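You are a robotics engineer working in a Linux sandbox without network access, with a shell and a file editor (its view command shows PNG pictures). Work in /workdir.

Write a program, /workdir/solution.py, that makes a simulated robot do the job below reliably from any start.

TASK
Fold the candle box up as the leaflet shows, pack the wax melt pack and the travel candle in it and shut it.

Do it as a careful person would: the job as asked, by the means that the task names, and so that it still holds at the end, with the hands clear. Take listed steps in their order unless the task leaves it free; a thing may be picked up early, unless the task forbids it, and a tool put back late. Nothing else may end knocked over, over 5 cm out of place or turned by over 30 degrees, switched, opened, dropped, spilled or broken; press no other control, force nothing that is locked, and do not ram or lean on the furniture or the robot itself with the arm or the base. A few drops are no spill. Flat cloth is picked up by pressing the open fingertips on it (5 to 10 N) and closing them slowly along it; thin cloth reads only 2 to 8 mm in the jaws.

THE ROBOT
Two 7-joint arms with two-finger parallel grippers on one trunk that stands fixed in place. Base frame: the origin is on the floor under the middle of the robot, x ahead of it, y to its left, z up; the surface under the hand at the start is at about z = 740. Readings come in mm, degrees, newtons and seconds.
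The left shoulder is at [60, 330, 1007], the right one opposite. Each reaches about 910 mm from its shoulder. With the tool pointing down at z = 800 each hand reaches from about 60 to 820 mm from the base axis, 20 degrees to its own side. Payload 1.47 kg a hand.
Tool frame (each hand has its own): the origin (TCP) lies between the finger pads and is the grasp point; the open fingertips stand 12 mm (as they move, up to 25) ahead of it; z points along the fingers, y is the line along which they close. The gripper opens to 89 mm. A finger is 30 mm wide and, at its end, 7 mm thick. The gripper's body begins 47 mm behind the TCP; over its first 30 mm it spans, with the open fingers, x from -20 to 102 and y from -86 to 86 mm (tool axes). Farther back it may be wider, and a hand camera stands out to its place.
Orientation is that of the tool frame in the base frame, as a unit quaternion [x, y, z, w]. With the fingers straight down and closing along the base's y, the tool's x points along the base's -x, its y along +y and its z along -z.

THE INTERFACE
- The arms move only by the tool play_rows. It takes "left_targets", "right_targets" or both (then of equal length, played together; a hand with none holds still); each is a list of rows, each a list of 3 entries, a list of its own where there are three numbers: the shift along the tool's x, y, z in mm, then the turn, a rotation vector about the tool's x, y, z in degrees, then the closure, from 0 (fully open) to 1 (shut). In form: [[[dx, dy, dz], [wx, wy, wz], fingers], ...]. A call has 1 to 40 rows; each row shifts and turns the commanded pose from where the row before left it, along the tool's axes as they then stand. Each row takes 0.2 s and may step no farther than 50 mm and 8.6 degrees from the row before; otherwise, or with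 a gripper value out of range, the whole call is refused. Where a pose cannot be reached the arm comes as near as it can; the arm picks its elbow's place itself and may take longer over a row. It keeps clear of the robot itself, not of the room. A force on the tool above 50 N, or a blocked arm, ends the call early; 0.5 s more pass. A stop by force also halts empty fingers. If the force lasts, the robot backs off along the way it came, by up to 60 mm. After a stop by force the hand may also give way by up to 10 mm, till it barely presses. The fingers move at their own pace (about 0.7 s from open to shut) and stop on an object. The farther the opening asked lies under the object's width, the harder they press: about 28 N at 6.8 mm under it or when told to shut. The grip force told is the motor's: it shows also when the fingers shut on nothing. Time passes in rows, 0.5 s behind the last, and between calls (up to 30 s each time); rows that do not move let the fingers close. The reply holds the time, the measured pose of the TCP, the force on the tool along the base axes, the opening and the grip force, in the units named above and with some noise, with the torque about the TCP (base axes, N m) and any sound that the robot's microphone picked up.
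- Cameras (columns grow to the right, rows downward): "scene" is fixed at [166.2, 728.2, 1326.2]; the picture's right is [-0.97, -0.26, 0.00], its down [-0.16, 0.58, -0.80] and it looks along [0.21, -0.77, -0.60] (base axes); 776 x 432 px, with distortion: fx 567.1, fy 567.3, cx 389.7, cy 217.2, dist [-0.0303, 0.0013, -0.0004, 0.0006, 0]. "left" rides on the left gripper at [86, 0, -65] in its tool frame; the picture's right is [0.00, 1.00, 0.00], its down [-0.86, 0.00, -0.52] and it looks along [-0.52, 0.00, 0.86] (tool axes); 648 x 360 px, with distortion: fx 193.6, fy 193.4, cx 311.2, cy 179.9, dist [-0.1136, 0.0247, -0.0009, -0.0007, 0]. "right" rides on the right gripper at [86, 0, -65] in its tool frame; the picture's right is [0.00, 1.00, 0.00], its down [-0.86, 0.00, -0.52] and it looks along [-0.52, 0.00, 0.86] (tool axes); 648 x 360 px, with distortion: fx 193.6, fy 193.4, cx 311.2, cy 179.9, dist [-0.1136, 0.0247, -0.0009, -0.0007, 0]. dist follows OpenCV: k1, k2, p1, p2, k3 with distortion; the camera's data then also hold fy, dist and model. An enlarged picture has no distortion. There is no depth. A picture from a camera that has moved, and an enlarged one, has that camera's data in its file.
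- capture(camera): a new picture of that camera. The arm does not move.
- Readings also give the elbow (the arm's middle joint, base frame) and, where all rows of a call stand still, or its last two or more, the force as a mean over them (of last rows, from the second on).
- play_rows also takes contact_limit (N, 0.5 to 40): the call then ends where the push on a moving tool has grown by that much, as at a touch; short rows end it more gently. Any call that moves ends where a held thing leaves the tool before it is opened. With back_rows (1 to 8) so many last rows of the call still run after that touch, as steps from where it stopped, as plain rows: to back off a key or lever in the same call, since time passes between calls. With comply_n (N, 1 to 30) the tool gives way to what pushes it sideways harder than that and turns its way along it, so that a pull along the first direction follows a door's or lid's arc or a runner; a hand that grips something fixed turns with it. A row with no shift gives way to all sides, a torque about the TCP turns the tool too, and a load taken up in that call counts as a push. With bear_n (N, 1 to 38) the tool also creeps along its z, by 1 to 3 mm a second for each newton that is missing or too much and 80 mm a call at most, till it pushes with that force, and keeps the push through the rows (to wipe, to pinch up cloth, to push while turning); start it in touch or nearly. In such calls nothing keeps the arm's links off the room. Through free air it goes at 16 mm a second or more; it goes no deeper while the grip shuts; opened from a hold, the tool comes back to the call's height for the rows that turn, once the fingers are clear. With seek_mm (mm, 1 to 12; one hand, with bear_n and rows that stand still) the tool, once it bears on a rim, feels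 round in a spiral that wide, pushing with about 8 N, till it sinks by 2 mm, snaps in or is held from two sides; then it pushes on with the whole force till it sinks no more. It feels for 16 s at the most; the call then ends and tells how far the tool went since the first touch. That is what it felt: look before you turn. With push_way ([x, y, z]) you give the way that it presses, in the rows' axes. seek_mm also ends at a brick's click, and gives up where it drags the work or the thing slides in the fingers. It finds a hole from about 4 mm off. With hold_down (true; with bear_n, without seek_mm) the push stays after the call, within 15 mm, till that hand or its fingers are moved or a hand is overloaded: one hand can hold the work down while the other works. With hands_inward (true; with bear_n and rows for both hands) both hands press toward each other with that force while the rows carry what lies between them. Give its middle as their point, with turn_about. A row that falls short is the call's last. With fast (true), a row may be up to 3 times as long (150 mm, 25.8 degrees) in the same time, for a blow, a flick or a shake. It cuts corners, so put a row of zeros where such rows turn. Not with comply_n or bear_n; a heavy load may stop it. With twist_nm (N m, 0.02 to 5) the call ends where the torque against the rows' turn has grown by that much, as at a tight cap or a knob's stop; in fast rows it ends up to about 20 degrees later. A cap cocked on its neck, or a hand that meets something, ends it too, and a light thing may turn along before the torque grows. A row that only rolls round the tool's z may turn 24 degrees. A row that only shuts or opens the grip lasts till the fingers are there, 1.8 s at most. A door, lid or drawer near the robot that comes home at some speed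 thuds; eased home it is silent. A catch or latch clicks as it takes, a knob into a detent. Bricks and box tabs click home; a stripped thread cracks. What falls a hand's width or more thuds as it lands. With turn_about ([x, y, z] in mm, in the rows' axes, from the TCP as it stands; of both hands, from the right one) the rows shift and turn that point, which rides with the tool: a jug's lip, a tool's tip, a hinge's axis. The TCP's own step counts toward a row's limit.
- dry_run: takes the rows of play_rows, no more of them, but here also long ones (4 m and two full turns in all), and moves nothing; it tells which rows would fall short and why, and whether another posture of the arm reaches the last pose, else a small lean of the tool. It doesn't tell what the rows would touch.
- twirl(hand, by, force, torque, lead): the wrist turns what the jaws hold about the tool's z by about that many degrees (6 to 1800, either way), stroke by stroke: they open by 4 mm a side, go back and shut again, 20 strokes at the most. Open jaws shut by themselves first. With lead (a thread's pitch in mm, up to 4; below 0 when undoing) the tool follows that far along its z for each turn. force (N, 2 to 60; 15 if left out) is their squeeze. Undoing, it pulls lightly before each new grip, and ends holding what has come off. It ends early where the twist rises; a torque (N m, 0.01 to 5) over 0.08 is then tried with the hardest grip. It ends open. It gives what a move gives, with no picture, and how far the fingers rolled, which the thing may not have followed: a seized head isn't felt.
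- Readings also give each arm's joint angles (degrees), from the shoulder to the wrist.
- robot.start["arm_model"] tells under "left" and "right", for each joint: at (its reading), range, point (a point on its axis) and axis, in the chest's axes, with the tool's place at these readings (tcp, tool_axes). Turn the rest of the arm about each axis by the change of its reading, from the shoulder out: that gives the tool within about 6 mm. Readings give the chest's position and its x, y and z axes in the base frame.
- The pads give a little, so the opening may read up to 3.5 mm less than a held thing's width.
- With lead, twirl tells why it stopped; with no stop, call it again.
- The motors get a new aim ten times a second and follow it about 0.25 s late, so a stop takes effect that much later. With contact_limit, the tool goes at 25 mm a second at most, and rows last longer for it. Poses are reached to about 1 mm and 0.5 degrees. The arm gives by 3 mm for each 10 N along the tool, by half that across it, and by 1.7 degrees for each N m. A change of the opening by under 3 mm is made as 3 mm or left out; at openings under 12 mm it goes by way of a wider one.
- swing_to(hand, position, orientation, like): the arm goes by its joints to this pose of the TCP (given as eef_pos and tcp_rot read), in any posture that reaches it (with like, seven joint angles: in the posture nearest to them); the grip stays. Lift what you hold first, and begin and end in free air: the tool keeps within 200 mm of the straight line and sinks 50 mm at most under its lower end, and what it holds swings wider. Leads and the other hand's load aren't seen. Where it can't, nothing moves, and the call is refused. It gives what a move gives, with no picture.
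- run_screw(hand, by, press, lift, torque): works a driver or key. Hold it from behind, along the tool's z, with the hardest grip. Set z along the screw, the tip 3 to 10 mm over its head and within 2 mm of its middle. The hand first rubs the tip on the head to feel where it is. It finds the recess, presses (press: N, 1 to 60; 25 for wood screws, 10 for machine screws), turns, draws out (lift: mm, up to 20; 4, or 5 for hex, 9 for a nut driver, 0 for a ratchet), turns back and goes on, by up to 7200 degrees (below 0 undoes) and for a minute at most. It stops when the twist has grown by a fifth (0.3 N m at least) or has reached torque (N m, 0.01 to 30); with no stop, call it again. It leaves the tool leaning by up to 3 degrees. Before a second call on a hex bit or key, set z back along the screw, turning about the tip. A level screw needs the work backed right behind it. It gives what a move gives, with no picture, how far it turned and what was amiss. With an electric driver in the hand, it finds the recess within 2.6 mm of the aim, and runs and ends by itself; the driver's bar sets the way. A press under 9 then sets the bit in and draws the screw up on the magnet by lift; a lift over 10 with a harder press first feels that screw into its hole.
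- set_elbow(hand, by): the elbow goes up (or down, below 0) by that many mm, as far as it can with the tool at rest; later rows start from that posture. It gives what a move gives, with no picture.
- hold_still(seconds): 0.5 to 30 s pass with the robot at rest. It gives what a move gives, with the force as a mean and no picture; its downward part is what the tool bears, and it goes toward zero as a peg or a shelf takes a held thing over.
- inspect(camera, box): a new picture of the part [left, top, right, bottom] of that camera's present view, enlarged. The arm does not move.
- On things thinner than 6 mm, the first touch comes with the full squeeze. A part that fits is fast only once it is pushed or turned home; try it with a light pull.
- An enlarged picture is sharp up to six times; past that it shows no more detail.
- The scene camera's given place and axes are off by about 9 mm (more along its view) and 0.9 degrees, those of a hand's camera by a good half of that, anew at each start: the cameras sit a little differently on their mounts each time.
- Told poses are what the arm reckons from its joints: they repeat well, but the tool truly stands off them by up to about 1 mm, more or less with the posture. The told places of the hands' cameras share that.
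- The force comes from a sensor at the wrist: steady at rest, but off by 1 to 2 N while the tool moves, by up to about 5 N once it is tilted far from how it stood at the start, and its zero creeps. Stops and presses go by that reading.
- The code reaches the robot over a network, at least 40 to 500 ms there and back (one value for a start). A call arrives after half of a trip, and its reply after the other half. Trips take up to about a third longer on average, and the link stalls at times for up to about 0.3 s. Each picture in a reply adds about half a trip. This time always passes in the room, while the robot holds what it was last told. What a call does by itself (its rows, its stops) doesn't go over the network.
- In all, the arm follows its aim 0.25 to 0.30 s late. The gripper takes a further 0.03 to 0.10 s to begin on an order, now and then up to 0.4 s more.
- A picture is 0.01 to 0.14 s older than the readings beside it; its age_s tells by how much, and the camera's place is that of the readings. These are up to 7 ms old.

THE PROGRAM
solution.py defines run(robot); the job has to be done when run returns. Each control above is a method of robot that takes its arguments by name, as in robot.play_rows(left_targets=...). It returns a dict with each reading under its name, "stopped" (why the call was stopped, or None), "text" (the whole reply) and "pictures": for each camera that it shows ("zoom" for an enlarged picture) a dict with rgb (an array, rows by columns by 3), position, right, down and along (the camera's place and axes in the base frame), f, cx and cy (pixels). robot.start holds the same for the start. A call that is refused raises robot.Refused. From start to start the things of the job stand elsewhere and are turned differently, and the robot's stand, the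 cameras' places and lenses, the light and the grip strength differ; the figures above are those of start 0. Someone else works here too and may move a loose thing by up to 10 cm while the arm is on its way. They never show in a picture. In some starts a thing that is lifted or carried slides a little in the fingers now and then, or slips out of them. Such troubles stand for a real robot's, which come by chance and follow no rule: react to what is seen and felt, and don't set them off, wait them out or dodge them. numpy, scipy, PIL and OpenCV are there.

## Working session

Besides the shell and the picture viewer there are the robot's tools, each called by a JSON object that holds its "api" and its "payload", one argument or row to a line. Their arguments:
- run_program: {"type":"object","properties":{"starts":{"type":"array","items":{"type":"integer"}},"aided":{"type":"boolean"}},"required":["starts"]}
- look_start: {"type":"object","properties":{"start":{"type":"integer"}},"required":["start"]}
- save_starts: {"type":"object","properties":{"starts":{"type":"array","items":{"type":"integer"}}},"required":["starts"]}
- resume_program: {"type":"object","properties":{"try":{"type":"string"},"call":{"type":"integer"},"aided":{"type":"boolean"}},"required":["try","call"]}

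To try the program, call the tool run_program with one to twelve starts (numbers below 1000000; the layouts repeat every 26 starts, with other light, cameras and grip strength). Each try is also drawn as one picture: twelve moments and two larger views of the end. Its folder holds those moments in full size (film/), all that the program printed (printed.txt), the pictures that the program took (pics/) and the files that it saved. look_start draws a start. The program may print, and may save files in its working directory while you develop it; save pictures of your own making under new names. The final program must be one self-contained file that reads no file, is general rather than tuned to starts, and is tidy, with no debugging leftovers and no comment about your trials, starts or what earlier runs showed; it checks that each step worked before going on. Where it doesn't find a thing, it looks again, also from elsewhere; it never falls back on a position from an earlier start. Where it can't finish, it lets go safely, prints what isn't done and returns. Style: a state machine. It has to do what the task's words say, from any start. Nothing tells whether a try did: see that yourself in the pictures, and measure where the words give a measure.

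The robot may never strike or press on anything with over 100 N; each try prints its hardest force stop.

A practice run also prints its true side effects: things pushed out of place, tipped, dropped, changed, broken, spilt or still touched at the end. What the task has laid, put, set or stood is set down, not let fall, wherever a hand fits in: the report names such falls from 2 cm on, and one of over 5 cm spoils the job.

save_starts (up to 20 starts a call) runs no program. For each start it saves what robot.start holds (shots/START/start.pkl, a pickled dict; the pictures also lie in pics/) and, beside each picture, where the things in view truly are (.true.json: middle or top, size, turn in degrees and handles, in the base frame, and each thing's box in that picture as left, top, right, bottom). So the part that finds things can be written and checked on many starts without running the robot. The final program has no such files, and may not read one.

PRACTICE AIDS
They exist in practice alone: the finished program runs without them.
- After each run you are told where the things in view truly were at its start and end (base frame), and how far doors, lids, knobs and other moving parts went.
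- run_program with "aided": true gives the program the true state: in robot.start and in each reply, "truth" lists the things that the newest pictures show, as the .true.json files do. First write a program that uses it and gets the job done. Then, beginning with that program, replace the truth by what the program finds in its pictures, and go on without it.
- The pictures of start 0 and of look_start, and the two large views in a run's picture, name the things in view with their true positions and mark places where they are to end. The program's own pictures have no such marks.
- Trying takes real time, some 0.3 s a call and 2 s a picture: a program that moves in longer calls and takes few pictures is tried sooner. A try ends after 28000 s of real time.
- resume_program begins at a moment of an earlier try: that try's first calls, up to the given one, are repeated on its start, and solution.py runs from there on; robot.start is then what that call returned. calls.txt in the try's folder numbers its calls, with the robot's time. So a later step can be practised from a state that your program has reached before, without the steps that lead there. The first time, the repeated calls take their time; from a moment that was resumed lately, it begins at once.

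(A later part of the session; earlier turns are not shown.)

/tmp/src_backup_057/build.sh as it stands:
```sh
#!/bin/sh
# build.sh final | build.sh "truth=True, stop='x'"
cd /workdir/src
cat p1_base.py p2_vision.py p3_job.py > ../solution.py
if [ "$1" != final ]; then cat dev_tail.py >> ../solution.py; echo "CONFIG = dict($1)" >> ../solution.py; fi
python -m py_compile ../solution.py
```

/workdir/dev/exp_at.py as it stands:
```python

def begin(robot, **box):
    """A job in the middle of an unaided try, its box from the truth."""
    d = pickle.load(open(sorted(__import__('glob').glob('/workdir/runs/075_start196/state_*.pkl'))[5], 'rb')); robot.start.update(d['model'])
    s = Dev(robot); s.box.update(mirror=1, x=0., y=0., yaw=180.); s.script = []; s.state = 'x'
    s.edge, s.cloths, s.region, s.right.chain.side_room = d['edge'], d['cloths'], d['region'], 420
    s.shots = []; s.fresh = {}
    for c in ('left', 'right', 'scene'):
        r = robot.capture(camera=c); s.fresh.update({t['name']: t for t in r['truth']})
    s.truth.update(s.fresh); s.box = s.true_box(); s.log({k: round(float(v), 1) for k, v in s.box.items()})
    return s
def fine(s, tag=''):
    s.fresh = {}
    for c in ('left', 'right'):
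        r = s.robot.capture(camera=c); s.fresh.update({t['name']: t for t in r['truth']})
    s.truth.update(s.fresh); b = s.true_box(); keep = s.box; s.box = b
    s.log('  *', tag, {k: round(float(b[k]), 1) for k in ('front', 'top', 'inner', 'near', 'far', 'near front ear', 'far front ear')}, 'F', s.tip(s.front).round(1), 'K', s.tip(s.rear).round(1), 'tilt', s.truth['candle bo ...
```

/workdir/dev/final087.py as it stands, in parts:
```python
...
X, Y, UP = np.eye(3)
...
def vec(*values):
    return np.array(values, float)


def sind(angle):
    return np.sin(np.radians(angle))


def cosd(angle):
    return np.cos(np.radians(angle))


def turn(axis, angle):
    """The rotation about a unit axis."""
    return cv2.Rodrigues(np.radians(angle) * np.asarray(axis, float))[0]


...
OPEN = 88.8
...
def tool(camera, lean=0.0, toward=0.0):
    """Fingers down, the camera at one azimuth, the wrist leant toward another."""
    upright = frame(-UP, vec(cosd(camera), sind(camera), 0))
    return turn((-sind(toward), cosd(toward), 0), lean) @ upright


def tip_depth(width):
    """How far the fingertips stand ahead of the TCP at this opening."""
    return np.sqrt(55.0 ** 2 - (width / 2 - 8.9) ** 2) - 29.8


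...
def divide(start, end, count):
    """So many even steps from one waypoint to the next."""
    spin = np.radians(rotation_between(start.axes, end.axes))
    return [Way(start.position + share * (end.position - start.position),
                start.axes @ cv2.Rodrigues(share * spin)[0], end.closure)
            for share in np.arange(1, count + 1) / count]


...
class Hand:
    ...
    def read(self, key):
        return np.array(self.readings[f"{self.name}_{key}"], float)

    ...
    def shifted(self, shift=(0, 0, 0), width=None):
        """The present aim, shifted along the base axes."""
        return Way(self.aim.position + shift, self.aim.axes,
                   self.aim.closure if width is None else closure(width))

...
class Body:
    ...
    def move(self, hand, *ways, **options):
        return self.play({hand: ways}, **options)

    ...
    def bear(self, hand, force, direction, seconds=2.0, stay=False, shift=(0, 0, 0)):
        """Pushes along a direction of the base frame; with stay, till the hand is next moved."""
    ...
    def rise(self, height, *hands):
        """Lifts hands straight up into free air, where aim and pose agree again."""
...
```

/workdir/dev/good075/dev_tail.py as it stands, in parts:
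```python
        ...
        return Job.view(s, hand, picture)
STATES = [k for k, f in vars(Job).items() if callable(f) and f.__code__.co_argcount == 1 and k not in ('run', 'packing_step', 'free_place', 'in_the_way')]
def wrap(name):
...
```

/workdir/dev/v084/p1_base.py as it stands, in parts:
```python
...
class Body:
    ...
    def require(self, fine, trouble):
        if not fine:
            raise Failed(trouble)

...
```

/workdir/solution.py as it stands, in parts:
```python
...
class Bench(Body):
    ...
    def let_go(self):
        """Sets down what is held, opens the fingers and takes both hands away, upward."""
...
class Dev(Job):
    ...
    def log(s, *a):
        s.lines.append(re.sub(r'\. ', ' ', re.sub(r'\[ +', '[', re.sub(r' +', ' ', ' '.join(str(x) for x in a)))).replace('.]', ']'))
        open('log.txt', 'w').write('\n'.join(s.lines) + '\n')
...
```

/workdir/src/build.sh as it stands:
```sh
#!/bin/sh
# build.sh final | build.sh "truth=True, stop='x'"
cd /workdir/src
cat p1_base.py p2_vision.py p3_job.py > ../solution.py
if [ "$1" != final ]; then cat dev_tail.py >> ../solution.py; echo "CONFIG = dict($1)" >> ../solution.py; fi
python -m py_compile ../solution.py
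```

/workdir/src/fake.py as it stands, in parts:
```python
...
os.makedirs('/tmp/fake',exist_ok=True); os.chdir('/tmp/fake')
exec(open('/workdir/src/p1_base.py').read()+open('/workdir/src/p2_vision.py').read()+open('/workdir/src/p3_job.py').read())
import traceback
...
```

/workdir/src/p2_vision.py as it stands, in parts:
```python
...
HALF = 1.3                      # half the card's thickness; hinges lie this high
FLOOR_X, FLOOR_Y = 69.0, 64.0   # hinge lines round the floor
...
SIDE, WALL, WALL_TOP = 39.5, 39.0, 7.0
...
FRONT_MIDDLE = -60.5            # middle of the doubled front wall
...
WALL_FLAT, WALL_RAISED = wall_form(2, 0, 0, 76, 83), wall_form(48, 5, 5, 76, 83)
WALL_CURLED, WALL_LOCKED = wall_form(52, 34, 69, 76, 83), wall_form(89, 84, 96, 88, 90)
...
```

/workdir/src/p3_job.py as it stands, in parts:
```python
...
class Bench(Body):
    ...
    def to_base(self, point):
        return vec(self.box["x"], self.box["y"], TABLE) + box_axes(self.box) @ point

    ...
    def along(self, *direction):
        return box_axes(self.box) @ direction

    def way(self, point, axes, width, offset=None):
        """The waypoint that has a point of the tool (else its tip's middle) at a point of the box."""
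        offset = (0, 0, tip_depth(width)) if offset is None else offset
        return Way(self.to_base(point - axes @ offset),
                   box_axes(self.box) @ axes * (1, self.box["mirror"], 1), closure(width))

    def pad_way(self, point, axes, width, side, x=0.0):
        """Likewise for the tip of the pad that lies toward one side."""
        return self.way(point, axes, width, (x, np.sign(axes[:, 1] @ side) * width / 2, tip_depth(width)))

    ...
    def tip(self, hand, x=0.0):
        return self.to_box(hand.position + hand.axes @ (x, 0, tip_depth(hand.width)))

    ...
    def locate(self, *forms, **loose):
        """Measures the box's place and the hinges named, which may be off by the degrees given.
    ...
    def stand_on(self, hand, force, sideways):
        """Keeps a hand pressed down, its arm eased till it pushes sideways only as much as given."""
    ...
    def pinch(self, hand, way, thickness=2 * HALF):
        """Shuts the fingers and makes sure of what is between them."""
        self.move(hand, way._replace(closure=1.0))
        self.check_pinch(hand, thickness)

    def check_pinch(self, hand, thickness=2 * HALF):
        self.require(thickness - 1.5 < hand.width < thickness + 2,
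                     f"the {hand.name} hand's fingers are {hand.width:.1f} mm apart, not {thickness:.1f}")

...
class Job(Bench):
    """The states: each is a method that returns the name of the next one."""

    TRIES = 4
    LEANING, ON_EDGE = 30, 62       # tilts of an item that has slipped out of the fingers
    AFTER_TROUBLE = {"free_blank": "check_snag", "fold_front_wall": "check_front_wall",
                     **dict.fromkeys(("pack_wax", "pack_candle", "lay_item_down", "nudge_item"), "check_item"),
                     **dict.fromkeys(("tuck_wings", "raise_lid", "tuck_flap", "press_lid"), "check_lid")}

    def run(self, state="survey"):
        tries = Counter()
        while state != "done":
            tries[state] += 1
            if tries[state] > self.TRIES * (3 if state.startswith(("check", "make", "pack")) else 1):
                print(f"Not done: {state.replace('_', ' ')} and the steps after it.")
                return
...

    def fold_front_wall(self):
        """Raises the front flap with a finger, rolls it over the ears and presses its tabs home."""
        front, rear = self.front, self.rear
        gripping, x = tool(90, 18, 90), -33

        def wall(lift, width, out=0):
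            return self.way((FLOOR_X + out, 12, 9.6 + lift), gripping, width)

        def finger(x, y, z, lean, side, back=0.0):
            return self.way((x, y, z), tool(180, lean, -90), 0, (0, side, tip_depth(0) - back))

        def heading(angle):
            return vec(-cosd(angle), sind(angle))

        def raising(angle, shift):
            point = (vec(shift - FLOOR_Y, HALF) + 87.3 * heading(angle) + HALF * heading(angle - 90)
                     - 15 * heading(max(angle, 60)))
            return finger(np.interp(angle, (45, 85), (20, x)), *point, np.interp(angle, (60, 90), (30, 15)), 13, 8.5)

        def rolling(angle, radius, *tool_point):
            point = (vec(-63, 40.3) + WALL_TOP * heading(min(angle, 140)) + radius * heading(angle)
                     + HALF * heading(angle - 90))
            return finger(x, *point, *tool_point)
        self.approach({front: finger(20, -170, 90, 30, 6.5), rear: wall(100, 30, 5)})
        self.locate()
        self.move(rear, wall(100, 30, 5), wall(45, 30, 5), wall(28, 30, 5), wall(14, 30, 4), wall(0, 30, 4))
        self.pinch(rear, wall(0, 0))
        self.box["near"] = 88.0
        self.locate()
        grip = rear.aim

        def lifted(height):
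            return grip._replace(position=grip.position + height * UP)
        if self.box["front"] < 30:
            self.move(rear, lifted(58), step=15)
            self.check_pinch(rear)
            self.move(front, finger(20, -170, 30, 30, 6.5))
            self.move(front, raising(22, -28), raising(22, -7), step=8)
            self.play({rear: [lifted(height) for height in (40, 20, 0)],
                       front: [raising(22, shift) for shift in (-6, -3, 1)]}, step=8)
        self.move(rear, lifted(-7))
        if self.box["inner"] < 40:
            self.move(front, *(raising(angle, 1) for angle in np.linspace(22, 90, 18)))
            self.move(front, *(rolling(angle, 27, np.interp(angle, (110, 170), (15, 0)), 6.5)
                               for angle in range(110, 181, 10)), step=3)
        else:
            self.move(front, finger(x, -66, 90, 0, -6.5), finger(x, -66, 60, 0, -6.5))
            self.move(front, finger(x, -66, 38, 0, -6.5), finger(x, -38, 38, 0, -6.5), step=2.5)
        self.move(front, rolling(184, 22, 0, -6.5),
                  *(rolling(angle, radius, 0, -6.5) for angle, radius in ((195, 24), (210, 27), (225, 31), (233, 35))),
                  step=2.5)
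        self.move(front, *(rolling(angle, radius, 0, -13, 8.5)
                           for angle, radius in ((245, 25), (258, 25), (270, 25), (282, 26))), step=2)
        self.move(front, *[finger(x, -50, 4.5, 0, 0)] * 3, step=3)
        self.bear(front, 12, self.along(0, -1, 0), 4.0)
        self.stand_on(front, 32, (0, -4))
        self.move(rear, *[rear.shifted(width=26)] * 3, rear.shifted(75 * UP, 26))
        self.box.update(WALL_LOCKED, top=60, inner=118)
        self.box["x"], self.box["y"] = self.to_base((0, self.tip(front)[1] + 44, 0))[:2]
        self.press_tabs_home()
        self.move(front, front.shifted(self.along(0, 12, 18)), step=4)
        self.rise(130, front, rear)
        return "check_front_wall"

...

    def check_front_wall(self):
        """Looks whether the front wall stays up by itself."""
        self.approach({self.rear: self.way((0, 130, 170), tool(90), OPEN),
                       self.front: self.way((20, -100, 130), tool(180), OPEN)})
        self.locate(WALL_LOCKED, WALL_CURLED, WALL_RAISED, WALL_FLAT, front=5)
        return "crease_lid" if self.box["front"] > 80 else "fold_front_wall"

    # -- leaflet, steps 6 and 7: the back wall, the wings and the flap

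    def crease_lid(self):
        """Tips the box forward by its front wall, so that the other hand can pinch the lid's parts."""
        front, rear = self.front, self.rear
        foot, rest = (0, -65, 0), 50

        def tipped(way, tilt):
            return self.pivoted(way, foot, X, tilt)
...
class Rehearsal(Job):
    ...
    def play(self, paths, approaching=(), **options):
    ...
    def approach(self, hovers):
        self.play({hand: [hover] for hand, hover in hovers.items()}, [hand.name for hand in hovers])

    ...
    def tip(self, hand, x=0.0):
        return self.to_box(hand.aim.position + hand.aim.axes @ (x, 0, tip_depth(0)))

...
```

```bash
cd /workdir; cp src/p3_job.py dev/p3_before_089.py; python - <<'E'
s = open('src/p3_job.py').read()
a = s.index('    def fold_front_wall(self):'); b = s.index('    # -- leaflet, steps 6 and 7')
new = '''    def fold_front_wall(self):
        """Raises the front flap with a finger, rolls it over the ears and presses its tabs home."""
        front, rear, x = self.front, self.rear, -33

        def finger(x, y, z, lean, side, back=0.0):
            return self.way((x, y, z), tool(180, lean, -90), 0, (0, side, tip_depth(0) - back))

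        def heading(angle):
            return vec(-cosd(angle), sind(angle))

        def raising(angle, shift):
            point = (vec(shift - FLOOR_Y, HALF) + 87.3 * heading(angle) + HALF * heading(angle - 90)
                     - 15 * heading(max(angle, 60)))
            return finger(np.interp(angle, (45, 85), (20, x)), *point, np.interp(angle, (60, 90), (30, 15)), 13, 8.5)

        def rolling(angle, radius, *tool_point):
            point = (vec(-63, 40.3) + WALL_TOP * heading(min(angle, 140)) + radius * heading(angle)
                     + HALF * heading(angle - 90))
            return finger(x, *point, *tool_point)
        self.take_near_wall(finger(20, -170, 90, 30, 6.5))
        grip = rear.aim

        def lifted(height):
            return grip._replace(position=grip.position + height * UP)
        if self.box["front"] < 30:
            self.move(rear, lifted(58), step=15)
            self.check_pinch(rear)
            self.move(front, finger(20, -170, 30, 30, 6.5))
            self.move(front, raising(22, -28), raising(22, -7), step=8)
            self.play({rear: [lifted(height) for height in (40, 20, 0)],
                       front: [raising(22, shift) for shift in (-6, -3, 1)]}, step=8)
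        self.move(rear, lifted(-7))
        self.move(front, *(raising(angle, 1) for angle in np.linspace(22, 90, 18)))
        self.move(front, *(rolling(angle, 27, np.interp(angle, (110, 170), (15, 0)), 6.5)
                           for angle in range(110, 181, 10)), step=3)
        self.move(front, rolling(184, 22, 0, -6.5),
                  *(rolling(angle, radius, 0, -6.5) for angle, radius in ((195, 24), (210, 27), (225, 31), (233, 35))),
                  step=2.5)
        self.move(front, *(rolling(angle, radius, 0, -13, 8.5)
                           for angle, radius in ((245, 25), (258, 25), (270, 25), (282, 26))), step=2)
        self.move(front, *[finger(x, -50, 4.5, 0, 0)] * 3, step=3)
        self.bear(front, 12, self.along(0, -1, 0), 4.0)
        self.stand_on(front, 32, (0, -4))
        self.go_to_wall_top(-44)
        for twist in (0, 13, -26):      # a twist of the finger inside brings the tabs nearer their slots
            if twist:
                twisted = front.aim._replace(axes=turn(UP, twist * self.box["mirror"]) @ front.aim.axes)
                self.move(front, *divide(front.aim, twisted, 8), bear_n=32, push_way=[0, 0, 1], hold_down=True)
            if self.press_tabs_home():
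                break
        self.move(rear, rear.shifted(25 * UP))
        self.move(front, front.shifted(self.along(0, 12, 18)), step=4)
        self.rise(130, front, rear)
        return "check_front_wall"

    def refold_front_wall(self):
        """A wall that has sprung back is curled: one pad rights it, the other turns the inner wall down."""
        front, rear, sprung, x = self.front, self.rear, self.box["front"], -33

        def on_wall(angle, height, lean, width, away=0):
            point = vec(x, -FLOOR_Y, HALF) + turn(X, 90 - angle) @ (0, -HALF - away, height)
            return self.pad_way(point, tool(180, lean, -90), width, -Y)
        self.take_near_wall(on_wall(sprung, 120, 40, 70, 8))
        self.move(rear, rear.shifted(-7 * UP))
        self.move(front, *(on_wall(sprung, height, 40, 70, 8) for height in (110, 60, 29)), step=12)
        self.move(front, *(on_wall(angle, 29, 40, 70) for angle in np.linspace(sprung, 94, 10)), step=4)
        self.move(front, *(on_wall(93, *station) for station in (
            (29, 40, 50), (29, 40, 34), (29, 25, 33), (29, 10, 31), (27, 0, 29), (20, 0, 24), (12, 0, 18), (5, 0, 14))),
            step=2.5)
        self.move(front, *[self.way((x, FRONT_MIDDLE, 5), tool(180), 0)] * 3, step=2.5)
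        self.check_pinch(front, 9.4)
        self.go_to_wall_top(FRONT_MIDDLE)
        self.press_tabs_home()
        self.move(front, *[front.shifted(width=15)] * 3)
        self.press_tabs_home()
        self.move(front, *[front.shifted(width=30)] * 2)
        self.rise(130, front, rear)
        return "check_front_wall"

    def take_near_wall(self, hover):
        """Pinches the near wall upright with the rear hand, while the front one waits at a waypoint."""
        rear = self.rear

        def wall(lift, width, out=0):
            return self.way((FLOOR_X + out, 12, 9.6 + lift), tool(90, 18, 90), width)
        self.approach({self.front: hover, rear: wall(100, 30, 5)})
        self.locate()
        self.move(rear, wall(100, 30, 5), wall(45, 30, 5), wall(28, 30, 5), wall(14, 30, 4), wall(0, 30, 4))
        self.pinch(rear, wall(0, 0))
        self.box["near"] = 88.0
        self.locate()

    def over_wall_top(self, height, x=50, y=FRONT_MIDDLE - 3):
        return self.way((x, y, height), tool(130, 30, 40), 0)

    def go_to_wall_top(self, held_at):
        """Takes the rear hand from the near wall to above the front wall, which the other one holds at this y."""
        rear = self.rear
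        self.move(rear, *[rear.shifted(width=26)] * 3, rear.shifted(75 * UP, 26))
        self.box.update(WALL_LOCKED, top=60, inner=118)
        self.box["x"], self.box["y"] = self.to_base((0, self.tip(self.front)[1] - held_at, 0))[:2]
        self.approach({rear: self.over_wall_top(110, 65, -30)})
        self.locate()
        self.move(rear, self.over_wall_top(85), self.over_wall_top(65))

    def press_tabs_home(self):
        """Presses the front wall's top; tells whether the tabs clicked."""
        rear = self.rear
        self.move(rear, self.over_wall_top(52))
        for force in (20, 32, 38):
            clicked = "click" in self.bear(rear, force, -UP)["text"]
            if clicked or self.tip(rear)[2] < 38:
                break
        self.move(rear, rear.shifted(25 * UP), step=12)
        return clicked

    def check_front_wall(self):
        """Looks whether the front wall stays up by itself."""
        self.approach({self.rear: self.way((0, 130, 170), tool(90), OPEN),
                       self.front: self.way((20, -100, 130), tool(180), OPEN)})
        self.locate(WALL_LOCKED, WALL_CURLED, WALL_RAISED, WALL_FLAT, front=5)
        if self.box["front"] > 80:
            return "crease_lid"
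        return "fold_front_wall" if self.box["inner"] < 40 else "refold_front_wall"

'''
s = s[:a] + new + s[b:]
old = '''    AFTER_TROUBLE = {"free_blank": "check_snag", "fold_front_wall": "check_front_wall",
'''
assert old in s
s = s.replace(old, '''    AFTER_TROUBLE = {"free_blank": "check_snag",
                     **dict.fromkeys(("fold_front_wall", "refold_front_wall"), "check_front_wall"),
''')
open('src/p3_job.py', 'w').write(s)
t = open('src/dev_tail.py').read()
t = t.replace("'free_place', 'in_the_way')", "'free_place', 'in_the_way', 'press_tabs_home')")
open('src/dev_tail.py', 'w').write(t)
E
awk 'length>120' src/p[123]*.py; sed -n 60,135p src/dev_tail.py | cut -c1-200; cat src/fake.py | cut -c1-200 | tail -60; cat dev/some.sh
```

```text
        h = s.right
        if control != 'hold_still' and ('right_targets' in k or k.get('hand') == 'right'):
            _, _, P, A = h.chain.forward(h.joints); m = -P[3, 1] + 85 * abs(A[3, 1]) + 55 - h.chain.side_room
            if m > 15 or any('leant' in e for e in extra): extra.append('WALL+%.0f %s' % (m, h.joints.round()))
        if control == 'swing_to' and (r['stopped'] or np.abs(vec(*k['like']) - r[k['hand'] + '_joint angles']).max() > 12): extra.append('%s -> %s at %s' % (q0, vec(*k['like']), r[k['hand'] + '_joint 
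        who = ''.join('F' if h is s.front else 'K' for h in s.hands if h.name + '_targets' in k or k.get('hand') == h.name)
        what = {'play_rows': 'bear' if 'bear_n' in k else '', 'hold_still': 'wait', 'swing_to': 'swing'}[control]
        line = [f for f in traceback.extract_stack() if f.name in STATES or f.name in ('fold_side', 'fold_ears', 'pack', 'stow', 'lift_far_edge', 'let_go', 'press_tabs_home')]
        s.log('#%d t%.0f' % (s.n, r['t']), 'L%d' % line[-1].lineno if line else '', who + what, fs, ' '.join(out), bs, '; '.join(extra))
        return r
    def true_box(s):
        t = s.truth; c = t.get('candle box')
        if not c: return None
        b = dict(s.box); m = b.get('mirror', 1)
        for name, v in t.items():
            if 'now' in v and name[11:] in SHORT: b[hinge_of(name[11:], m)] = v['now']
        yaw, o = c['yaw'], vec(*c['centre'][:2]); P, Q = [(0, 0)], [o]
        L = {'left side': (-69, 0), 'right side': (69, 0), 'front wall': (0, -64), 'back wall': (0, 64)}
        if abs(b['back']) < 4 and abs(b['lid']) < 4: L.update({'lid': (0, 103), 'lid flap': (0, 221)})
        for k, p in L.items():
            if 'candle box ' + k in s.fresh: P.append(p); Q.append(s.fresh['candle box ' + k]['pivot'][:2])
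        b['rise'] = 0.
        if s.state == 'crease_near_side' and c['tilt'] > 0:
            b['rise'] = float(np.degrees(np.arcsin((c['centre'][2] - 741.3) / 69))); b['near'] = 0.
        P, Q = np.array(P, float), np.array(Q, float); P[:, 0] = m * 69 + (P[:, 0] - m * 69) * cosd(b['rise'])
        if len(P) >= 4:
            H = (P - P.mean(0)).T @ (Q - Q.mean(0)); yaw = np.degrees(np.arctan2(H[0, 1] - H[1, 0], H[0, 0] + H[1, 1]))
        o = Q.mean(0) - turn(UP, yaw)[:2, :2] @ P.mean(0)
        b.update(x=o[0], y=o[1], yaw=yaw); return b
    def look(s, *hands):
        s.shots = []; before = dict(s.box); views = Job.look(s, *hands); s.fresh = {}
        for shot in s.shots: s.fresh.update({t['name']: t for t in shot.get('truth') or []})
        s.nlook += 1
        pickle.dump(dict(shots=s.shots, state=s.state, box=before, loose=getattr(s, 'loose', None), forms=list(getattr(s, 'forms', ())), true=s.true_box(), truth=s.truth, call=s.n,
                         cams={h.name: (c.error.copy(), c.white) for h, c in s.cameras.items()}), open('look_%03d.pkl' % s.nlook, 'wb'))
        return views
    def compare(s, tag, keys=()):
        t = s.true_box()
        if t is None: return s.log(tag, vec(s.box['x'], s.box['y'], s.box['yaw']), {k: round(s.box[k]) for k in keys})
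        d = box_axes(s.box).T @ (s.box['x'] - t['x'], s.box['y'] - t['y'], 0)
        s.log(tag, vec(d[0], d[1], (s.box['yaw'] - t['yaw'] + 180) % 360 - 180), ' '.join('%s %.0f/%.0f' % (k, s.box[k], t[k]) for k in keys))
    def locate(s, *forms, **loose):
        s.loose = loose; s.forms = forms; FITS.clear()
        if not s.TRUTH:
            try: views = Job.locate(s, *forms, **loose)
            except Failed: s.log('  loc%d %.2f' % (s.nlook, np.divide(*s.last.agreement.sum(0)))); raise
            finally: s.loose = None
            s.compare('  loc%d %.2f' % (s.nlook, np.divide(*s.last.agreement.sum(0))), [*loose, *(k for k in ('near wing', 'flap', 'inner') if forms and k in forms[0])]); return views
        prior = dict(s.box); s.step_back, keep = (lambda: (_ for _ in ()).throw(Failed('unsure'))), s.step_back
        got = []; s.look = lambda *h: got.append(Dev.look(s, *h)) or got[-1]
        try: Job.locate(s, *forms, **loose); s.compare('  shadow%d' % s.nlook, loose)
        except Failed: s.log('  shadow%d unsure' % s.nlook)
        del s.look, s.step_back; s.loose = None
        t = s.true_box(); s.box = prior; s.box.update({k: t[k] for k in ('x', 'y', 'yaw', *loose, *(forms[0] if forms else ()))})
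        return got[-1]
    def calibrate(s, views):
        ok = Job.calibrate(s, views); s.compare('calib %s' % ok); s.log(*(c.error for c in s.cameras.values()))
        tp = pickle.load(open('/workdir/dev/trueposes.pkl', 'rb')); s.layout = min(range(26), key=lambda n: np.linalg.norm(np.subtract(tp[n][0][:2], (s.box['x'], s.box['y']))) + abs((tp[n][1] - s.box[
    def seek(s, item, *hands):
        Job.seek(s, item, *hands); p = s.places[item.name]; t = s.truth.get(item.name)
        if t: s.log('  seek%d' % s.nlook, item.name[:3], s.to_box(vec(*t['centre'])), 'tilt %s/%.0f' % (t.get('tilt'), s.tilt_of(item)), 'err', placed(item, p, np.zeros(3)) - t['centre'], vec((p['yaw'
    def play(s, paths, **o):
        drops = CONFIG.get('drops'); item = (s.unpacked() or [None])[0]; hand = list(paths)[0]
        if drops and item and s.state.startswith('pack') and len(s.handled) and s.handled[-1] == item.name and s.handled.count(item.name) == 1 and not o and len(paths) == 1:
            ways = paths[hand]; a, b = s.to_box((hand.aim if len(ways) == 1 else ways[-2]).position), s.to_box(ways[-1].position)
            if a[0] < -95 and b[0] > -40 and abs(hand.width - item.width) < 3:
                x = drops[item is CANDLE]; x = x if np.isscalar(x) else np.random.default_rng(int(abs(s.box['x'] * 1000))).uniform(*x)
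                share = min((x - a[0]) / (b[0] - a[0]), .99); mid = divide(hand.aim if len(ways) == 1 else ways[-2], ways[-1], 100)[int(share * 100)]
                s.log('DROP', item.name, round(x)); paths = {hand: [*ways[:-1], mid, ways[-1]._replace(closure=closure(item.width + 8))]}
        return Job.play(s, paths, **o)
    def save(s):
        pickle.dump(dict(box=s.box, items=s.places, packed=s.packed, edge=s.edge, snag=s.snag, cloths=s.cloths, region=s.region, room=s.right.chain.side_room, model={k: s.robot.start.get(k) for k in (
                         cams={h.name: (c.error, c.white) for h, c in s.cameras.items()}, joints={h.name: h.joints for h in s.hands}, aims={h.name: tuple(h.aim) for h in s.hands}, state=s.state, n=s.n
    def restore(s, d):
        s.box, s.edge, s.cloths, s.region, s.right.chain.side_room, s.n = d['box'], d['edge'], d.get('cloths') or (d['middle'] - 262, d['middle'] + 262), d['region'], d['room'], d['n']
        s.box.setdefault('pitch', 0.); s.snag = d.get('snag')
        for t in np.linspace(0,1,12)[1:]:
            s.q[hand]=q0+t*(np.array(like)-q0); s.rec.append((w[0],-w[1],s.q['left'].copy(),s.q['right'].copy(),s.w['left'],s.w['right']))
        s.q[hand]=np.array(like); s.cmd[hand]=(np.array(position),Rotation.from_quat(orientation).as_matrix()); s.t+=7; s.sw.append([f for f in traceback.extract_stack() if f.name in ST][-1].name+hand
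ST=[k for k,f in vars(Job).items() if callable(f) and f.__code__.co_argcount==1 and k not in('packing_step','free_place','in_the_way','press_tabs_home','unpacked')]+['lifted_draw']
import time
class J(Job):
    TRIES=2
    def __getattribute__(s,k): return (lambda:'done') if k==os.environ.get('STOP') else object.__getattribute__(s,k)
    def locate(s,*f,**k):
        if s.noise: s.box.update({key:s.box[key]+s.rng.normal(0,sd) for key,sd in(('x',1.5),('y',2),('yaw',.6))})
        if f:
            s.nc=getattr(s,'nc',0)+1; s.box.update([WALL_LOCKED,FLAP_OUTSIDE,WINGS_IN,{**FLAP_IN,'lid':85},{**FLAP_IN,'lid':92}][s.nc-1])
        return []
    def check_packed(s,item,hand): p=s.to_base((*item.slot,0)); s.places[item.name].update(x=p[0],y=p[1],yaw=s.box['yaw'])
    def flap_hangs_out(s): return s.nc==2
    def look_for_snag(s): s.snag=None
    def look(s,*h): return []
    def require(s,*a): pass
    def push(s,h): return vec(0,0,-50)
    def feel(s,hand,way_at,depth,*a): s.move(hand,way_at(depth)); return depth
    def seek(s,*a): pass
    def survey(s):
        c,yaw=tp[s.n]; s.box.update(x=c[0],y=c[1],yaw=yaw); m=s.box['mirror']=1 if cosd(yaw)<0 else -1
        for sw in(175,270): s.spread_hands(c[0],c[1],sw)
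        s.front,s.rear=s.hands[::m]; T={}
        for f in glob.glob(f'/workdir/shots/{s.n}/pics/*.true.json'):
            j=json.load(open(f))
            for t in (j if isinstance(j,list) else j.get('things',j.get('truth',[]))): T[t['name']]=t
        ry={0:86,17:86,22:86,11:36,20:36,9:T['wax melt pack']['centre'][1]+160}.get(s.n) or T['yellow t-shirt']['centre'][1]-350; mid=ry-24
        s.right.chain.side_room=s.robot.ch['right'].side_room=509-mid; s.edge=EDGE[s.n]; s.middle=mid; s.cloths=(mid-278,mid+272)
        if s.noise: s.cloths=(mid+s.rng.uniform(-306,-256),mid+s.rng.uniform(262,284)); s.right.chain.side_room=506-sum(s.cloths)/2; s.edge+=s.rng.uniform(-3,5)
        for it in(WAX,CANDLE): t=T[it.name]; s.places[it.name]=dict(x=t['centre'][0],y=t['centre'][1],z=740,yaw=t['yaw'],roll=0,pitch=0)
        SN={2:(-35,211),25:(-69,211),4:(37,229),15:(55,-145),5:(-45,-145),3:(0,-140)}
        if s.n in SN: s.snag=s.to_base((*SN[s.n],0))
        elif s.n in(1,12,23): s.snag=vec(s.edge+136,mid+286,740)
        f=os.environ.get('FROM')
        if f:
            s.box.update(s.work_place(400,90,112),near=77,far=77); s.robot.rec.clear()
            if f.startswith(('pack','tuck')): s.box.update(s.work_place(440,130,95),back=46,flap=54,**WALL_LOCKED,**{'near wing':48,'far wing':48}); s.nc=1
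            if f.startswith('tuck'): s.packed={WAX.name:X,CANDLE.name:-X}; s.box.update(s.free_place())
            if f=='crease_lid': s.nc=1
            if f in('lay_item_down','nudge_item'):
                s.box.update(s.work_place(440,130,95),back=46,flap=54,**WALL_LOCKED,**{'near wing':48,'far wing':48}); s.packed={WAX.name:X}
                x=s.rng.choice([-35,-102]); q=s.to_base((x,5,0)); yaw=s.box['yaw']+90*s.rng.choice([-1,1])+s.rng.normal(0,15)
                s.places[CANDLE.name].update(x=q[0],y=q[1],yaw=yaw,pitch=90 if f[0]=='l' else 45); print('case',s.n,x,s.top_of(CANDLE)*10)
        return f or 'crease_near_side'
    def make_room(s):
        b=dict(s.box); r=Job.make_room(s)
        if s.unpacked(): print('room',s.n,len(s.packed),round(s.box['x']-b['x']),round(s.box['y']-b['y']))
        return r
    def take_course(s,hand,way,courses):
        if os.environ.get('V'): print(s.robot.where() if 0 else [f.lineno-OFF for f in traceback.extract_stack() if f.name in ST or f.name in('fold_side','fold_ears','pack')][-1],hand.name,way.positio
        s.robot.costs.append((s.robot.where()[0],hand.name[0].upper(),courses[0].cost,courses[0].swing is not None))
        Job.take_course(s,hand,way,courses)
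def find_item(*a,**k): return None
Hand.width=property(lambda s: float(s.read('grip_width'))+(4 if 45<s.read('grip_width')<51 else 0))
for n in map(int,sys.argv[1:]):
    r=Fake(n); r.sw=[]; j=J(r); j.n=n%26; j.rng=np.random.default_rng(n); j.noise=n>=26; j.run()
    if os.environ.get('C'): print(n,' '.join('%s%s%.0f%s'%(c[0][0]+c[0].split('_')[-2][0] if '_' in c[0] else '',c[1],c[2],'*'*c[3]) for c in r.costs if c[0]!='survey'))
    pickle.dump(dict(costs=r.costs,rec=r.rec,bad=r.bad,sw=r.sw,t=r.t,middle=j.middle,mirror=j.box['mirror']),open(f'/tmp/fake/rec{n}.pkl','wb'))
# some.sh N... : fake runs in two halves, costs printed
cd /workdir; export OMP_NUM_THREADS=1 C=1; rm -f /tmp/fake/rec*.pkl
A=$(echo "$@" | tr ' ' '\n' | awk 'NR%2'); B=$(echo "$@" | tr ' ' '\n' | awk 'NR%2==0')
python src/fake.py $A > /tmp/f1.txt 2>&1 & python src/fake.py $B > /tmp/f2.txt 2>&1; wait; cat /tmp/f1.txt /tmp/f2.txt | grep -v "folded, packed\|^room" | sort -n; python dev/rep.py | cut -c1-300
```

```bash
cd /workdir; python - <<'E'
s = open('src/fake.py').read()
s = s.replace("            if f=='crease_lid': s.nc=1\n", "            if f=='crease_lid': s.nc=1\n            if f=='refold_front_wall': s.box.update(WALL_CURLED)\n")
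open('src/fake.py', 'w').write(s)
E
sh src/build.sh final; time (FROM=refold_front_wall STOP=crease_lid sh dev/some.sh 0 1 6 8 9 10 11 13 17 20 22 24); time (FROM=fold_front_wall STOP=crease_lid sh dev/some.sh 0 1 6 8 13 20)
cat > dev/exp_sprung.py <<'E'
def run(robot):
    s = begin(robot); Dev.TRUTH, Dev.STOP = True, 'crease_lid'
    s.rear.aim = s.rear.aim._replace(closure=1.0)
    try:
        s.let_go(); s.run('check_front_wall'); fine(s, 'end')
    except Exception: s.log(traceback.format_exc())
    print(re.sub(r"'", '', open('log.txt').read())[-1200:])
E
sh src/build.sh "truth=True"; cat dev/exp_at.py dev/exp_sprung.py >> solution.py; python -m py_compile solution.py
```

```text
0 rfL32* rfR27 rfR54* cfL5* cfR15 cfL3
1 rfL24* rfR18 rfR29* cfL5* cfR3 cfL2
6 rfL26* rfR20 rfR49 cfL5* cfR14 cfL0
8 rfL25 rfR23 rfR71* cfL5* cfR13 cfL0
9 rfL17* rfR12* rfR11 cfL5* cfR2 cfL0
10 rfL17 rfR16 rfR35* cfR24* cfL0
11 rfL19* rfR13 rfR37 cfL5* cfR10 cfL0
13 rfL26* rfR20 rfR51 cfL5* cfR6 cfL0
17 rfL20* rfR14 rfR35 cfL11* cfR10 cfL1
20 rfR21* rfL14* rfL33 cfR5* cfL5 cfR0
22 rfL24* rfR15 rfR28* cfL5* cfR9 cfL8
24 rfL18* rfR11 rfR25* cfL5* cfR9 cfL8
refold_front_wall lim 2 8#13(R7:550) 11#8(R4:549)
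refold_front_wall gap 6 16#0(link-grip:549) 16#8(link-grip:549) 17#10(link-grip:549) 17#24(link-grip:549) 19#13(link-grip:549)
COSTS 18785#6(survey R) 6306#8(survey R) 1299#11(survey R) 832#20(survey R) 252#9(survey R) 178#9(survey L) 83#6(survey R) 80#9(survey R) 71#8(refold_front_wall R)
12 t 88.51666666666667 swings 2.75
0 ffL38* ffR31 ffR38* cfL7* cfR21 cfL9
1 ffL26* ffR20 ffR33 cfL7* cfR6 cfL0
6 ffL28* ffR22 ffR50* cfL5* cfR12 cfL0
8 ffL31* ffR26* ffR53* cfL5* cfR12 cfL0
13 ffL28* ffR22 ffR29* cfL7* cfR17* cfL0
20 ffR27* ffL21* ffL35 cfR5* cfL5 cfR1
fold_front_wall gap 1 18#20(grip-link:529)
COSTS 18785#6(survey R) 6306#8(survey R) 832#20(survey R) 83#6(survey R)
6 t 124.76666666666664 swings 3.3333333333333335
real	0m35.456s
user	1m8.669s
sys	0m0.311s

real	0m24.859s
user	0m47.603s
sys	0m0.261s
```

{"api": "resume_program", "payload": {
  "try": "077_start221",
  "call": 193,
  "aided": true
}}

```text
start 221: the program ran to its end; ended at 595 s after 113 calls; force stops 4, the hardest at 54 N; side effects: none; picture: runs/089_start221/film.png
truly, at the start (base frame, mm): candle box middle [384.0, 93.0, 741.0], turned 174.0 degrees; wax melt pack middle [532.0, -108.0, 752.0], turned 26.0 degrees; candle box inside top [384.0, 91.0, 743.0], turned 174.0 degrees; travel candle middle [547.0, 204.0, 754.0], turned -73.0 degrees; candle box left lid wing middle [445.0, -79.0, 741.0], turned to 0.0 degrees (shut 90.0, open 0.0); candle box left back ear middle [463.0, 1.0, 741.0], turned to 0.0 degrees (shut 90.0, open 0.0); candle box lid middle [367.0, -68.0, 741.0], turned to -0.0 degrees (shut 90.0, open 0.0); candle box lid flap middle [360.0, -142.0, 741.0], turned to 0.0 degrees (shut 90.0, open 0.0); candle box back wall middle [375.0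, 10.0, 741.0], turned to -0.0 degrees (shut 90.0, open 0.0); candle box left side middle [472.0, 84.0, 741.0], turned to -0.0 degrees (shut 90.0, open 0.0); candle box right lid wing middle [289.0, -63.0, 741.0], turned to 0.0 degrees (shut 90.0, open 0.0); box leaflet middle [698.0, 30.0, 873.0], turned -90.0 degrees; towel middle [369.0, -261.0, 759.0], its own corners [[276.0, -264.0, 741.0], [359.0, -305.0, 741.0], [493.0, -282.0, 741.0], [440.0, -256.0, 772.0]], 20% lying open; candle box right back ear middle [288.0, 20.0, 741.0], turned to 0.0 degrees (shut 90.0, open 0.0); yellow t-shirt middle [340.0, 436.0, 768.0], its own corners (two of the hem, then the upper outer ends) [[277.0, 454.0, 742.0], [306.0, 367.0, 742.0], [336.0, 340.0, 741.0], [296.0, 518.0, 741.0]], the middle of its top edge [440.0, 415.0, 742.0], 20% lying open; candle box inner wall middle [398.0, 221.0, 741.0], turned to 0.0 degrees (shut 90.0, open 0.0)
truly, at the end (base frame, mm): candle box middle [406.0, 132.0, 742.0], turned -178.0 degrees; wax melt pack middle [532.0, -108.0, 752.0], turned 26.0 degrees; candle box inside top [406.0, 131.0, 743.0], turned -178.0 degrees; travel candle middle [547.0, 204.0, 754.0], turned -73.0 degrees; candle box inner wall middle [403.0, 204.0, 788.0], turned to 71.6 degrees (shut 90.0, open 0.0); candle box wall top middle [402.0, 221.0, 776.0], turned to 28.5 degrees (shut 90.0, open 0.0); candle box right front ear middle [352.0, 194.0, 767.0], turned to 83.1 degrees (shut 90.0, open 0.0); candle box front wall middle [403.0, 208.0, 757.0], turned to 52.1 degrees (shut 90.0, open 0.0); candle box left front ear middle [454.0, 198.0, 766.0], turned to 82.5 degrees (shut 90.0, open 0.0); candle box right side middle [331.0, 129.0, 760.0], turned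 to 73.2 degrees (shut 90.0, open 0.0); candle box right back ear middle [355.0, 67.0, 766.0], turned to 82.0 degrees (shut 90.0, open 0.0); candle box left back ear middle [461.0, 70.0, 766.0], turned to 81.3 degrees (shut 90.0, open 0.0); candle box lid middle [412.0, -30.0, 742.0], turned to 0.0 degrees (shut 90.0, open 0.0); candle box back wall middle [409.0, 49.0, 742.0], turned to -0.0 degrees (shut 90.0, open 0.0); candle box left side middle [480.0, 135.0, 760.0], turned to 74.9 degrees (shut 90.0, open 0.0); candle box right lid wing middle [333.0, -35.0, 742.0], turned to 1.3 degrees (shut 90.0, open 0.0)
truly, parts that move: candle box left lid wing turns from 90 (shut) to 0 (open) degrees: 0 at the start, 0 to 1.4 on the way, 1.3 at the end; candle box left back ear turns from 90 (shut) to 0 (open) degrees: 0 at the start, 0 to 81.4 on the way, 81.3 at the end; candle box lid turns from 90 (shut) to 0 (open) degrees: -0 at the start, -0 to 0.1 on the way, 0 at the end; candle box lid flap turns from 90 (shut) to 0 (open) degrees: 0 at the start, 0 to 0 on the way, 0 at the end; candle box back wall turns from 90 (shut) to 0 (open) degrees: -0 at the start, -0 to 0.1 on the way, -0 at the end; candle box left side turns from 90 (shut) to 0 (open) degrees: -0 at the start, -0 to 82 on the way, 74.9 at the end; candle box right lid wing turns from 90 (shut) to 0 (open) degrees: 0 at the start, 0 to 1.4 on the way, 1.3 at the end; candle box right back ear turns from 90 (shut) to 0 (open) degrees: 0 at the start, 0 to 82 on the way, 82 at the end
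refold_front_wall: stopped in row 27 (left hand): the force on the tool passed its limit at 51 N (the readings are from after the stop); the commanded pose is now the measured one.
refold_front_wall: stopped in row 28 (left hand): the force on the tool passed its limit at 54 N (the readings are from after the stop); the commanded pose is now the measured one.
refold_front_wall: stopped in row 16 (left hand): the force on the tool passed its limit at 52 N (the readings are from after the stop); the commanded pose is now the measured one.
refold_front_wall: stopped in row 16 (left hand): the force on the tool passed its limit at 53 N (the readings are from after the stop); the commanded pose is now the measured one.
Not done: refold front wall and the steps after it.
W=84 LFE=92 FW=90 box[-3 1 1 -1 0] stopped in row 15 (left hand): the held thing left the tool; the commanded pose is now the measured one
#98 t580 L1486 F F[0.4 3.3 -2.4]@[-36 -51 29] w26.4 K[-1 -2.5 0 ]@[65 13 9] w3.3 WT=24 LFE=90 IW=106 LS=80 box[-4 1 1 -1 0] stopped in row 16 (left hand): the force on the tool passed its limit at 53 N (the readings are from after the stop); the commande
FAILED stopped in row 16 (left hand): the force on the tool passed its limit at 53 N (the readings are from after the stop); the commanded pose is now the measured one
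#99 t582 L1112 F w2.7 WT=31 IW=91 FW=86 box[-4 0 1 -1 0] 
#100 t583 L1113 F w2.7 IW=72 LFE=83 WT=28 RFE=86 FW=52 LS=75 box[-4 1 1 -1 0] 
#101 t585 L1114 F w2.7 box[-4 1 1 -1 0] 
#102 t586 L1112 K rq[26 25 29 131 -2 12 141] RS=76 RFE=83 box[-7 1 1 -1 0] 
#103 t588 L1113 K RS=73 box[-9 2 1 -1 0] 
#104 t590 L1114 K box[-9 2 1 -1 0] 
== check_front_wall #104 t590 real318 
#105 t591 L1538 K box[-9 2 1 -1 0] 
#106 t592 L1538 F box[-9 2 1 -1 0] 
 shadow13 [3.9 -2.5 0.5] front 62/52
 * end {front: 52.1, top: 28.5, inner: 71.6, near: 73.2, far: 74.9, near front ear: 83.1, far front ear: 82.5} F [30.4 -100.7 130.2] K [6.1 128 169.8] tilt 0
```

```bash
cd /workdir; cut -c1-210 runs/089_start221/log.txt | sed -n 8,75p
```

```text
== check_front_wall #6 t414 real24 
#7 t416 L1538 K F[-0.2 2.3 0.3]@[20 -196 159] box[-6 1 1 0 0] 
#8 t419 L1538 F box[-6 1 1 0 0] 
 shadow1 [4 -2.4 0.3] front 63/52
== refold_front_wall #10 t419 real32 
#11 t425 L1482 F F[-0.2 3.2 0.3]@[-33 -120 113] 
#12 t428 L1482 K F[0.2 2.9 0.3]@[-34 -119 113] 
 shadow2 [0.8 -2 0.2] 
#15 t430 L1482 K F[-0.1 3.2 0.3]@[-34 -119 113] 
#16 t432 L1482 K F[0 3.3 0.3]@[-34 -119 113] w2.7 RS=90 RFE=87 
 shadow3 [1.1 6.9 -0.4] 
#19 t434 L1483 K F[-0 3.1 0.4]@[-35 -118 113] K[-4.1 -3.3 -14.7]@[68 11 9] w2.7 
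#20 t436 L1484 F F[0 3.2 0.4]@[-33 -63 42] K[-2.4 -2.5 -12.8]@[68 11 9] w2.7 
#21 t439 L1485 F F[0.6 6.4 0.8]@[-35 -39 54] K[-2.7 -2.9 -14.5]@[67 11 9] w3.3 IW=62 WT=32 LFE=110 FW=88 RFE=89 box[-2 -1 1 0 0] 
#22 t445 L1486 F F[-1.6 3.3 -6.5]@[-35 -50 31] w26.1 K[-1 -2.9 -1.9]@[65 12 9] w3.3 WT=21 IW=105 LFE=90 FW=89 LS=80 box[-5 3 0 -1 0] stopped in row 27 (left hand): the force on the tool passed its limit at 51 N
FAILED stopped in row 27 (left hand): the force on the tool passed its limit at 51 N (the readings are from after the stop); the commanded pose is now the measured one
#23 t446 L1112 F w2.7 WT=33 IW=87 FW=86 box[-4 2 1 -1 0] 
#24 t448 L1113 F K[-0.3 0.5 -1.6]@[65 12 8] w2.7 IW=72 LFE=83 RFE=86 FW=52 LS=75 box[-4 2 1 -1 0] 
#25 t450 L1114 F K[-0.9 0.1 -2.4]@[65 12 8] w2.7 box[-4 2 1 0 0] 
#26 t452 L1112 K RS=76 RFE=83 box[-7 2 1 -1 0] 
#27 t453 L1113 K RS=73 box[-9 3 1 0 0] 
#28 t455 L1114 K box[-9 3 1 0 0] 
== check_front_wall #28 t455 real100 
#29 t457 L1538 K box[-9 3 1 0 0] 
#30 t459 L1538 F box[-9 3 1 0 0] 
 shadow4 [4.2 -2.6 0.3] front 63/52
== refold_front_wall #32 t459 real107 
#33 t465 L1482 F F[-0 3.5 0.4]@[-33 -117 112] 
#34 t467 L1482 K F[-0 3.3 0.3]@[-32 -117 112] 
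 shadow5 [0.6 -1.6 0 ] 
#37 t470 L1482 K F[-0 3.4 0.3]@[-32 -117 112] 
#38 t472 L1482 K F[-0 3.3 0.3]@[-32 -117 112] w2.7 RS=90 RFE=87 
 shadow6 [1.2 5.9 -0 ] 
#41 t474 L1483 K F[-0 3.3 0.3]@[-32 -117 112] K[-4.6 -3.6 -15.1]@[68 11 9] w2.7 
#42 t476 L1484 F F[0.1 3.2 0.3]@[-33 -62 40] K[-3.8 -2.6 -13.8]@[67 11 9] w2.7 
#43 t479 L1485 F F[0.8 6.6 0.6]@[-33 -38 52] K[-3.4 -2.1 -14.1]@[67 11 9] w3.3 IW=66 WT=27 LFE=101 FW=90 RFE=90 
#44 t485 L1486 F F[0.5 3.7 -2.9]@[-34 -49 30] w25.5 K[-1 -1.7 -1.5]@[64 13 9] w3.3 WT=23 IW=106 LFE=90 LS=80 box[-5 3 1 -2 0] stopped in row 28 (left hand): the force on the tool passed its limit at 54 N (the r
FAILED stopped in row 28 (left hand): the force on the tool passed its limit at 54 N (the readings are from after the stop); the commanded pose is now the measured one
#45 t488 L1112 F w2.7 WT=31 IW=91 FW=85 box[-4 1 1 -1 0] 
#46 t489 L1113 F w2.7 IW=72 LFE=83 WT=28 RFE=86 FW=52 LS=75 box[-4 2 1 -1 0] 
#47 t491 L1114 F w2.7 box[-4 2 1 -1 0] 
#48 t492 L1112 K RS=76 RFE=83 box[-7 2 1 -1 0] 
#49 t494 L1113 K RS=73 box[-9 3 1 -1 0] 
#50 t495 L1114 K box[-9 3 1 -1 0] 
== check_front_wall #50 t495 real165 
#51 t497 L1538 K box[-9 3 1 -1 0] 
#52 t499 L1538 Kswing box[-9 3 1 -1 0] 
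#53 t500 L1538 K box[-9 3 1 -1 0] 
#54 t502 L1538 F box[-9 3 1 -1 0] 
 shadow7 [4.1 -2.4 0.3] front 62/52
== refold_front_wall #56 t502 real174 
#57 t507 L1482 F 
#58 t510 L1482 Fswing F[-0.2 3.4 0 ]@[30 -95 200] 
#59 t511 L1482 F F[-0.2 3.3 0.1]@[-33 -119 112] 
#60 t513 L1482 K F[-0.2 3.3 0.1]@[-33 -119 113] 
#61 t514 L1482 Kswing F[0 3.5 0.2]@[-33 -119 113] 
#62 t516 L1482 K F[0 3.4 0.2]@[-33 -119 112] 
 shadow8 [1.6 -4.3 0.2] 
#65 t520 L1482 K F[-0.1 3.2 0.3]@[-33 -119 112] rq[27 24 30 133 1 13 138] 
#66 t521 L1482 K F[0 3.4 0.3]@[-33 -119 113] K[-0.3 0 -2.3]@[69 12 10] w2.7 rq[27 24 29 132 1 13 138] RS=90 RFE=87 
 shadow9 [0.9 5.5 -0.2] 
#69 t523 L1483 K F[-0.1 3.4 0.3]@[-33 -119 113] K[-3.6 -4 -14.3]@[68 11 10] w2.7 rq[27 24 29 132 0 13 138] 
#70 t526 L1484 F F[0 3.3 0.3]@[-33 -62 41] K[-3.3 -3.5 -13.6]@[68 11 10] w2.7 box[0 -2 0 0 0] 
#71 t528 L1485 F F[0.6 6.9 0.6]@[-33 -38 54] K[-2.9 -3 -13.1]@[67 11 9] w3.3 IW=68 WT=24 LFE=98 FW=90 RFE=90 
#72 t533 L1486 F F[-0.6 2.6 -3.2]@[-33 -48 38] K[-0.7 -1.1 -2.7]@[67 12 9] w3.3 WT=19 IW=84 LFE=92 box[-2 1 1 -1 0] stopped in row 15 (left hand): the held thing left the tool; the commanded pose is now the mea
#73 t536 L1486 F F[-0.4 3 -2.9]@[-36 -51 29] w26.1 w3.3 WT=25 LFE=89 IW=106 LS=81 box[-4 2 1 -1 0] stopped in row 16 (left hand): the force on the tool passed its limit at 52 N (the readings are from after the 
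FAILED stopped in row 16 (left hand): the force on the tool passed its limit at 52 N (the readings are from after the stop); the commanded pose is now the measured one
#74 t539 L1112 F w2.7 WT=32 IW=92 FW=85 box[-4 2 1 -1 0] 
```

```bash
cd /workdir; python - <<'E'
s = open('src/p3_job.py').read()
a = s.index('        front, rear, sprung, x = self.front'); b = s.index('        self.check_pinch(front, 9.4)\n        self.go_to_wall_top')
s = s[:a] + '''        front, rear, x = self.front, self.rear, -33

        def on_wall(angle, height, lean, width, away=0):
            point = vec(x, -FLOOR_Y, HALF) + turn(X, 90 - angle) @ (0, -HALF - away, height)
            return self.pad_way(point, tool(180, lean, -90), width, -Y)
        self.take_near_wall(on_wall(48, 125, 40, 70, 8))
        self.move(rear, rear.shifted(-7 * UP))
        self.move(front, *(on_wall(48, height, 40, 70, 8) for height in (115, 60, 29)), step=12)
        self.move(front, *(on_wall(angle, 29, 40, 70) for angle in np.linspace(48, 94, 10)), step=4)
        for station in (26, 40, 50), (20, 35, 40), (17, 27, 33), (14, 22, 29), (11, 15, 23), (8, 8, 16):
            reply = self.move(front, *divide(front.aim, on_wall(96, *station), 4), contact_limit=30)
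            self.require(not reply["stopped"], "the inner wall has jammed")
        self.move(front, *[self.way((x, FRONT_MIDDLE, 7), tool(180), 0)] * 3, step=2.5)
''' + s[b:]
open('src/p3_job.py', 'w').write(s)
E
sed -n 104,119p src/p1_base.py
sed -i "s/Dev.TRUTH, Dev.STOP = True, 'crease_lid'/Dev.TRUTH, Dev.STOP, Dev.TRIES = True, 'crease_lid', 2/" dev/exp_sprung.py
sh src/build.sh "truth=True"; cat dev/exp_at.py dev/exp_sprung.py >> solution.py; python -m py_compile solution.py
```

```text
def divide(start, end, count):
    """So many even steps from one waypoint to the next."""
    spin = np.radians(rotation_between(start.axes, end.axes))
    return [Way(start.position + share * (end.position - start.position),
                start.axes @ cv2.Rodrigues(share * spin)[0], end.closure)
            for share in np.arange(1, count + 1) / count]


def steps_needed(start, end, step):
    shift = np.linalg.norm(end.position - start.position)
    spin = rotation_between(start.axes, end.axes)
    most = 23.0 if shift < 0.01 and np.linalg.norm(spin[:2]) < 0.01 else 8.0
    return int(np.ceil(max(shift / step, np.linalg.norm(spin) / most, 0.5) - 1e-6))
```

```bash
cd /workdir; python - <<'E'
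s = open('src/p3_job.py').read()
a = s.index('        for station in (26, 40, 50)'); b = s.index('        self.move(front, *[self.way((x, FRONT_MIDDLE, 7)')
s = s[:a] + '''        closing = [on_wall(96, *station) for station in np.linspace((22.5, 40, 45), (7, 6, 14), 10)]
        self.move(front, closing[0], step=4)
        if self.move(front, *closing, contact_limit=30, step=1.5)["stopped"]:
            self.require(False, "the inner wall has jammed")
''' + s[b:]
open('src/p3_job.py', 'w').write(s)
E
sh src/build.sh "truth=True"; cat dev/exp_at.py dev/exp_sprung.py >> solution.py; python -m py_compile solution.py
```

```text
(no output)
```

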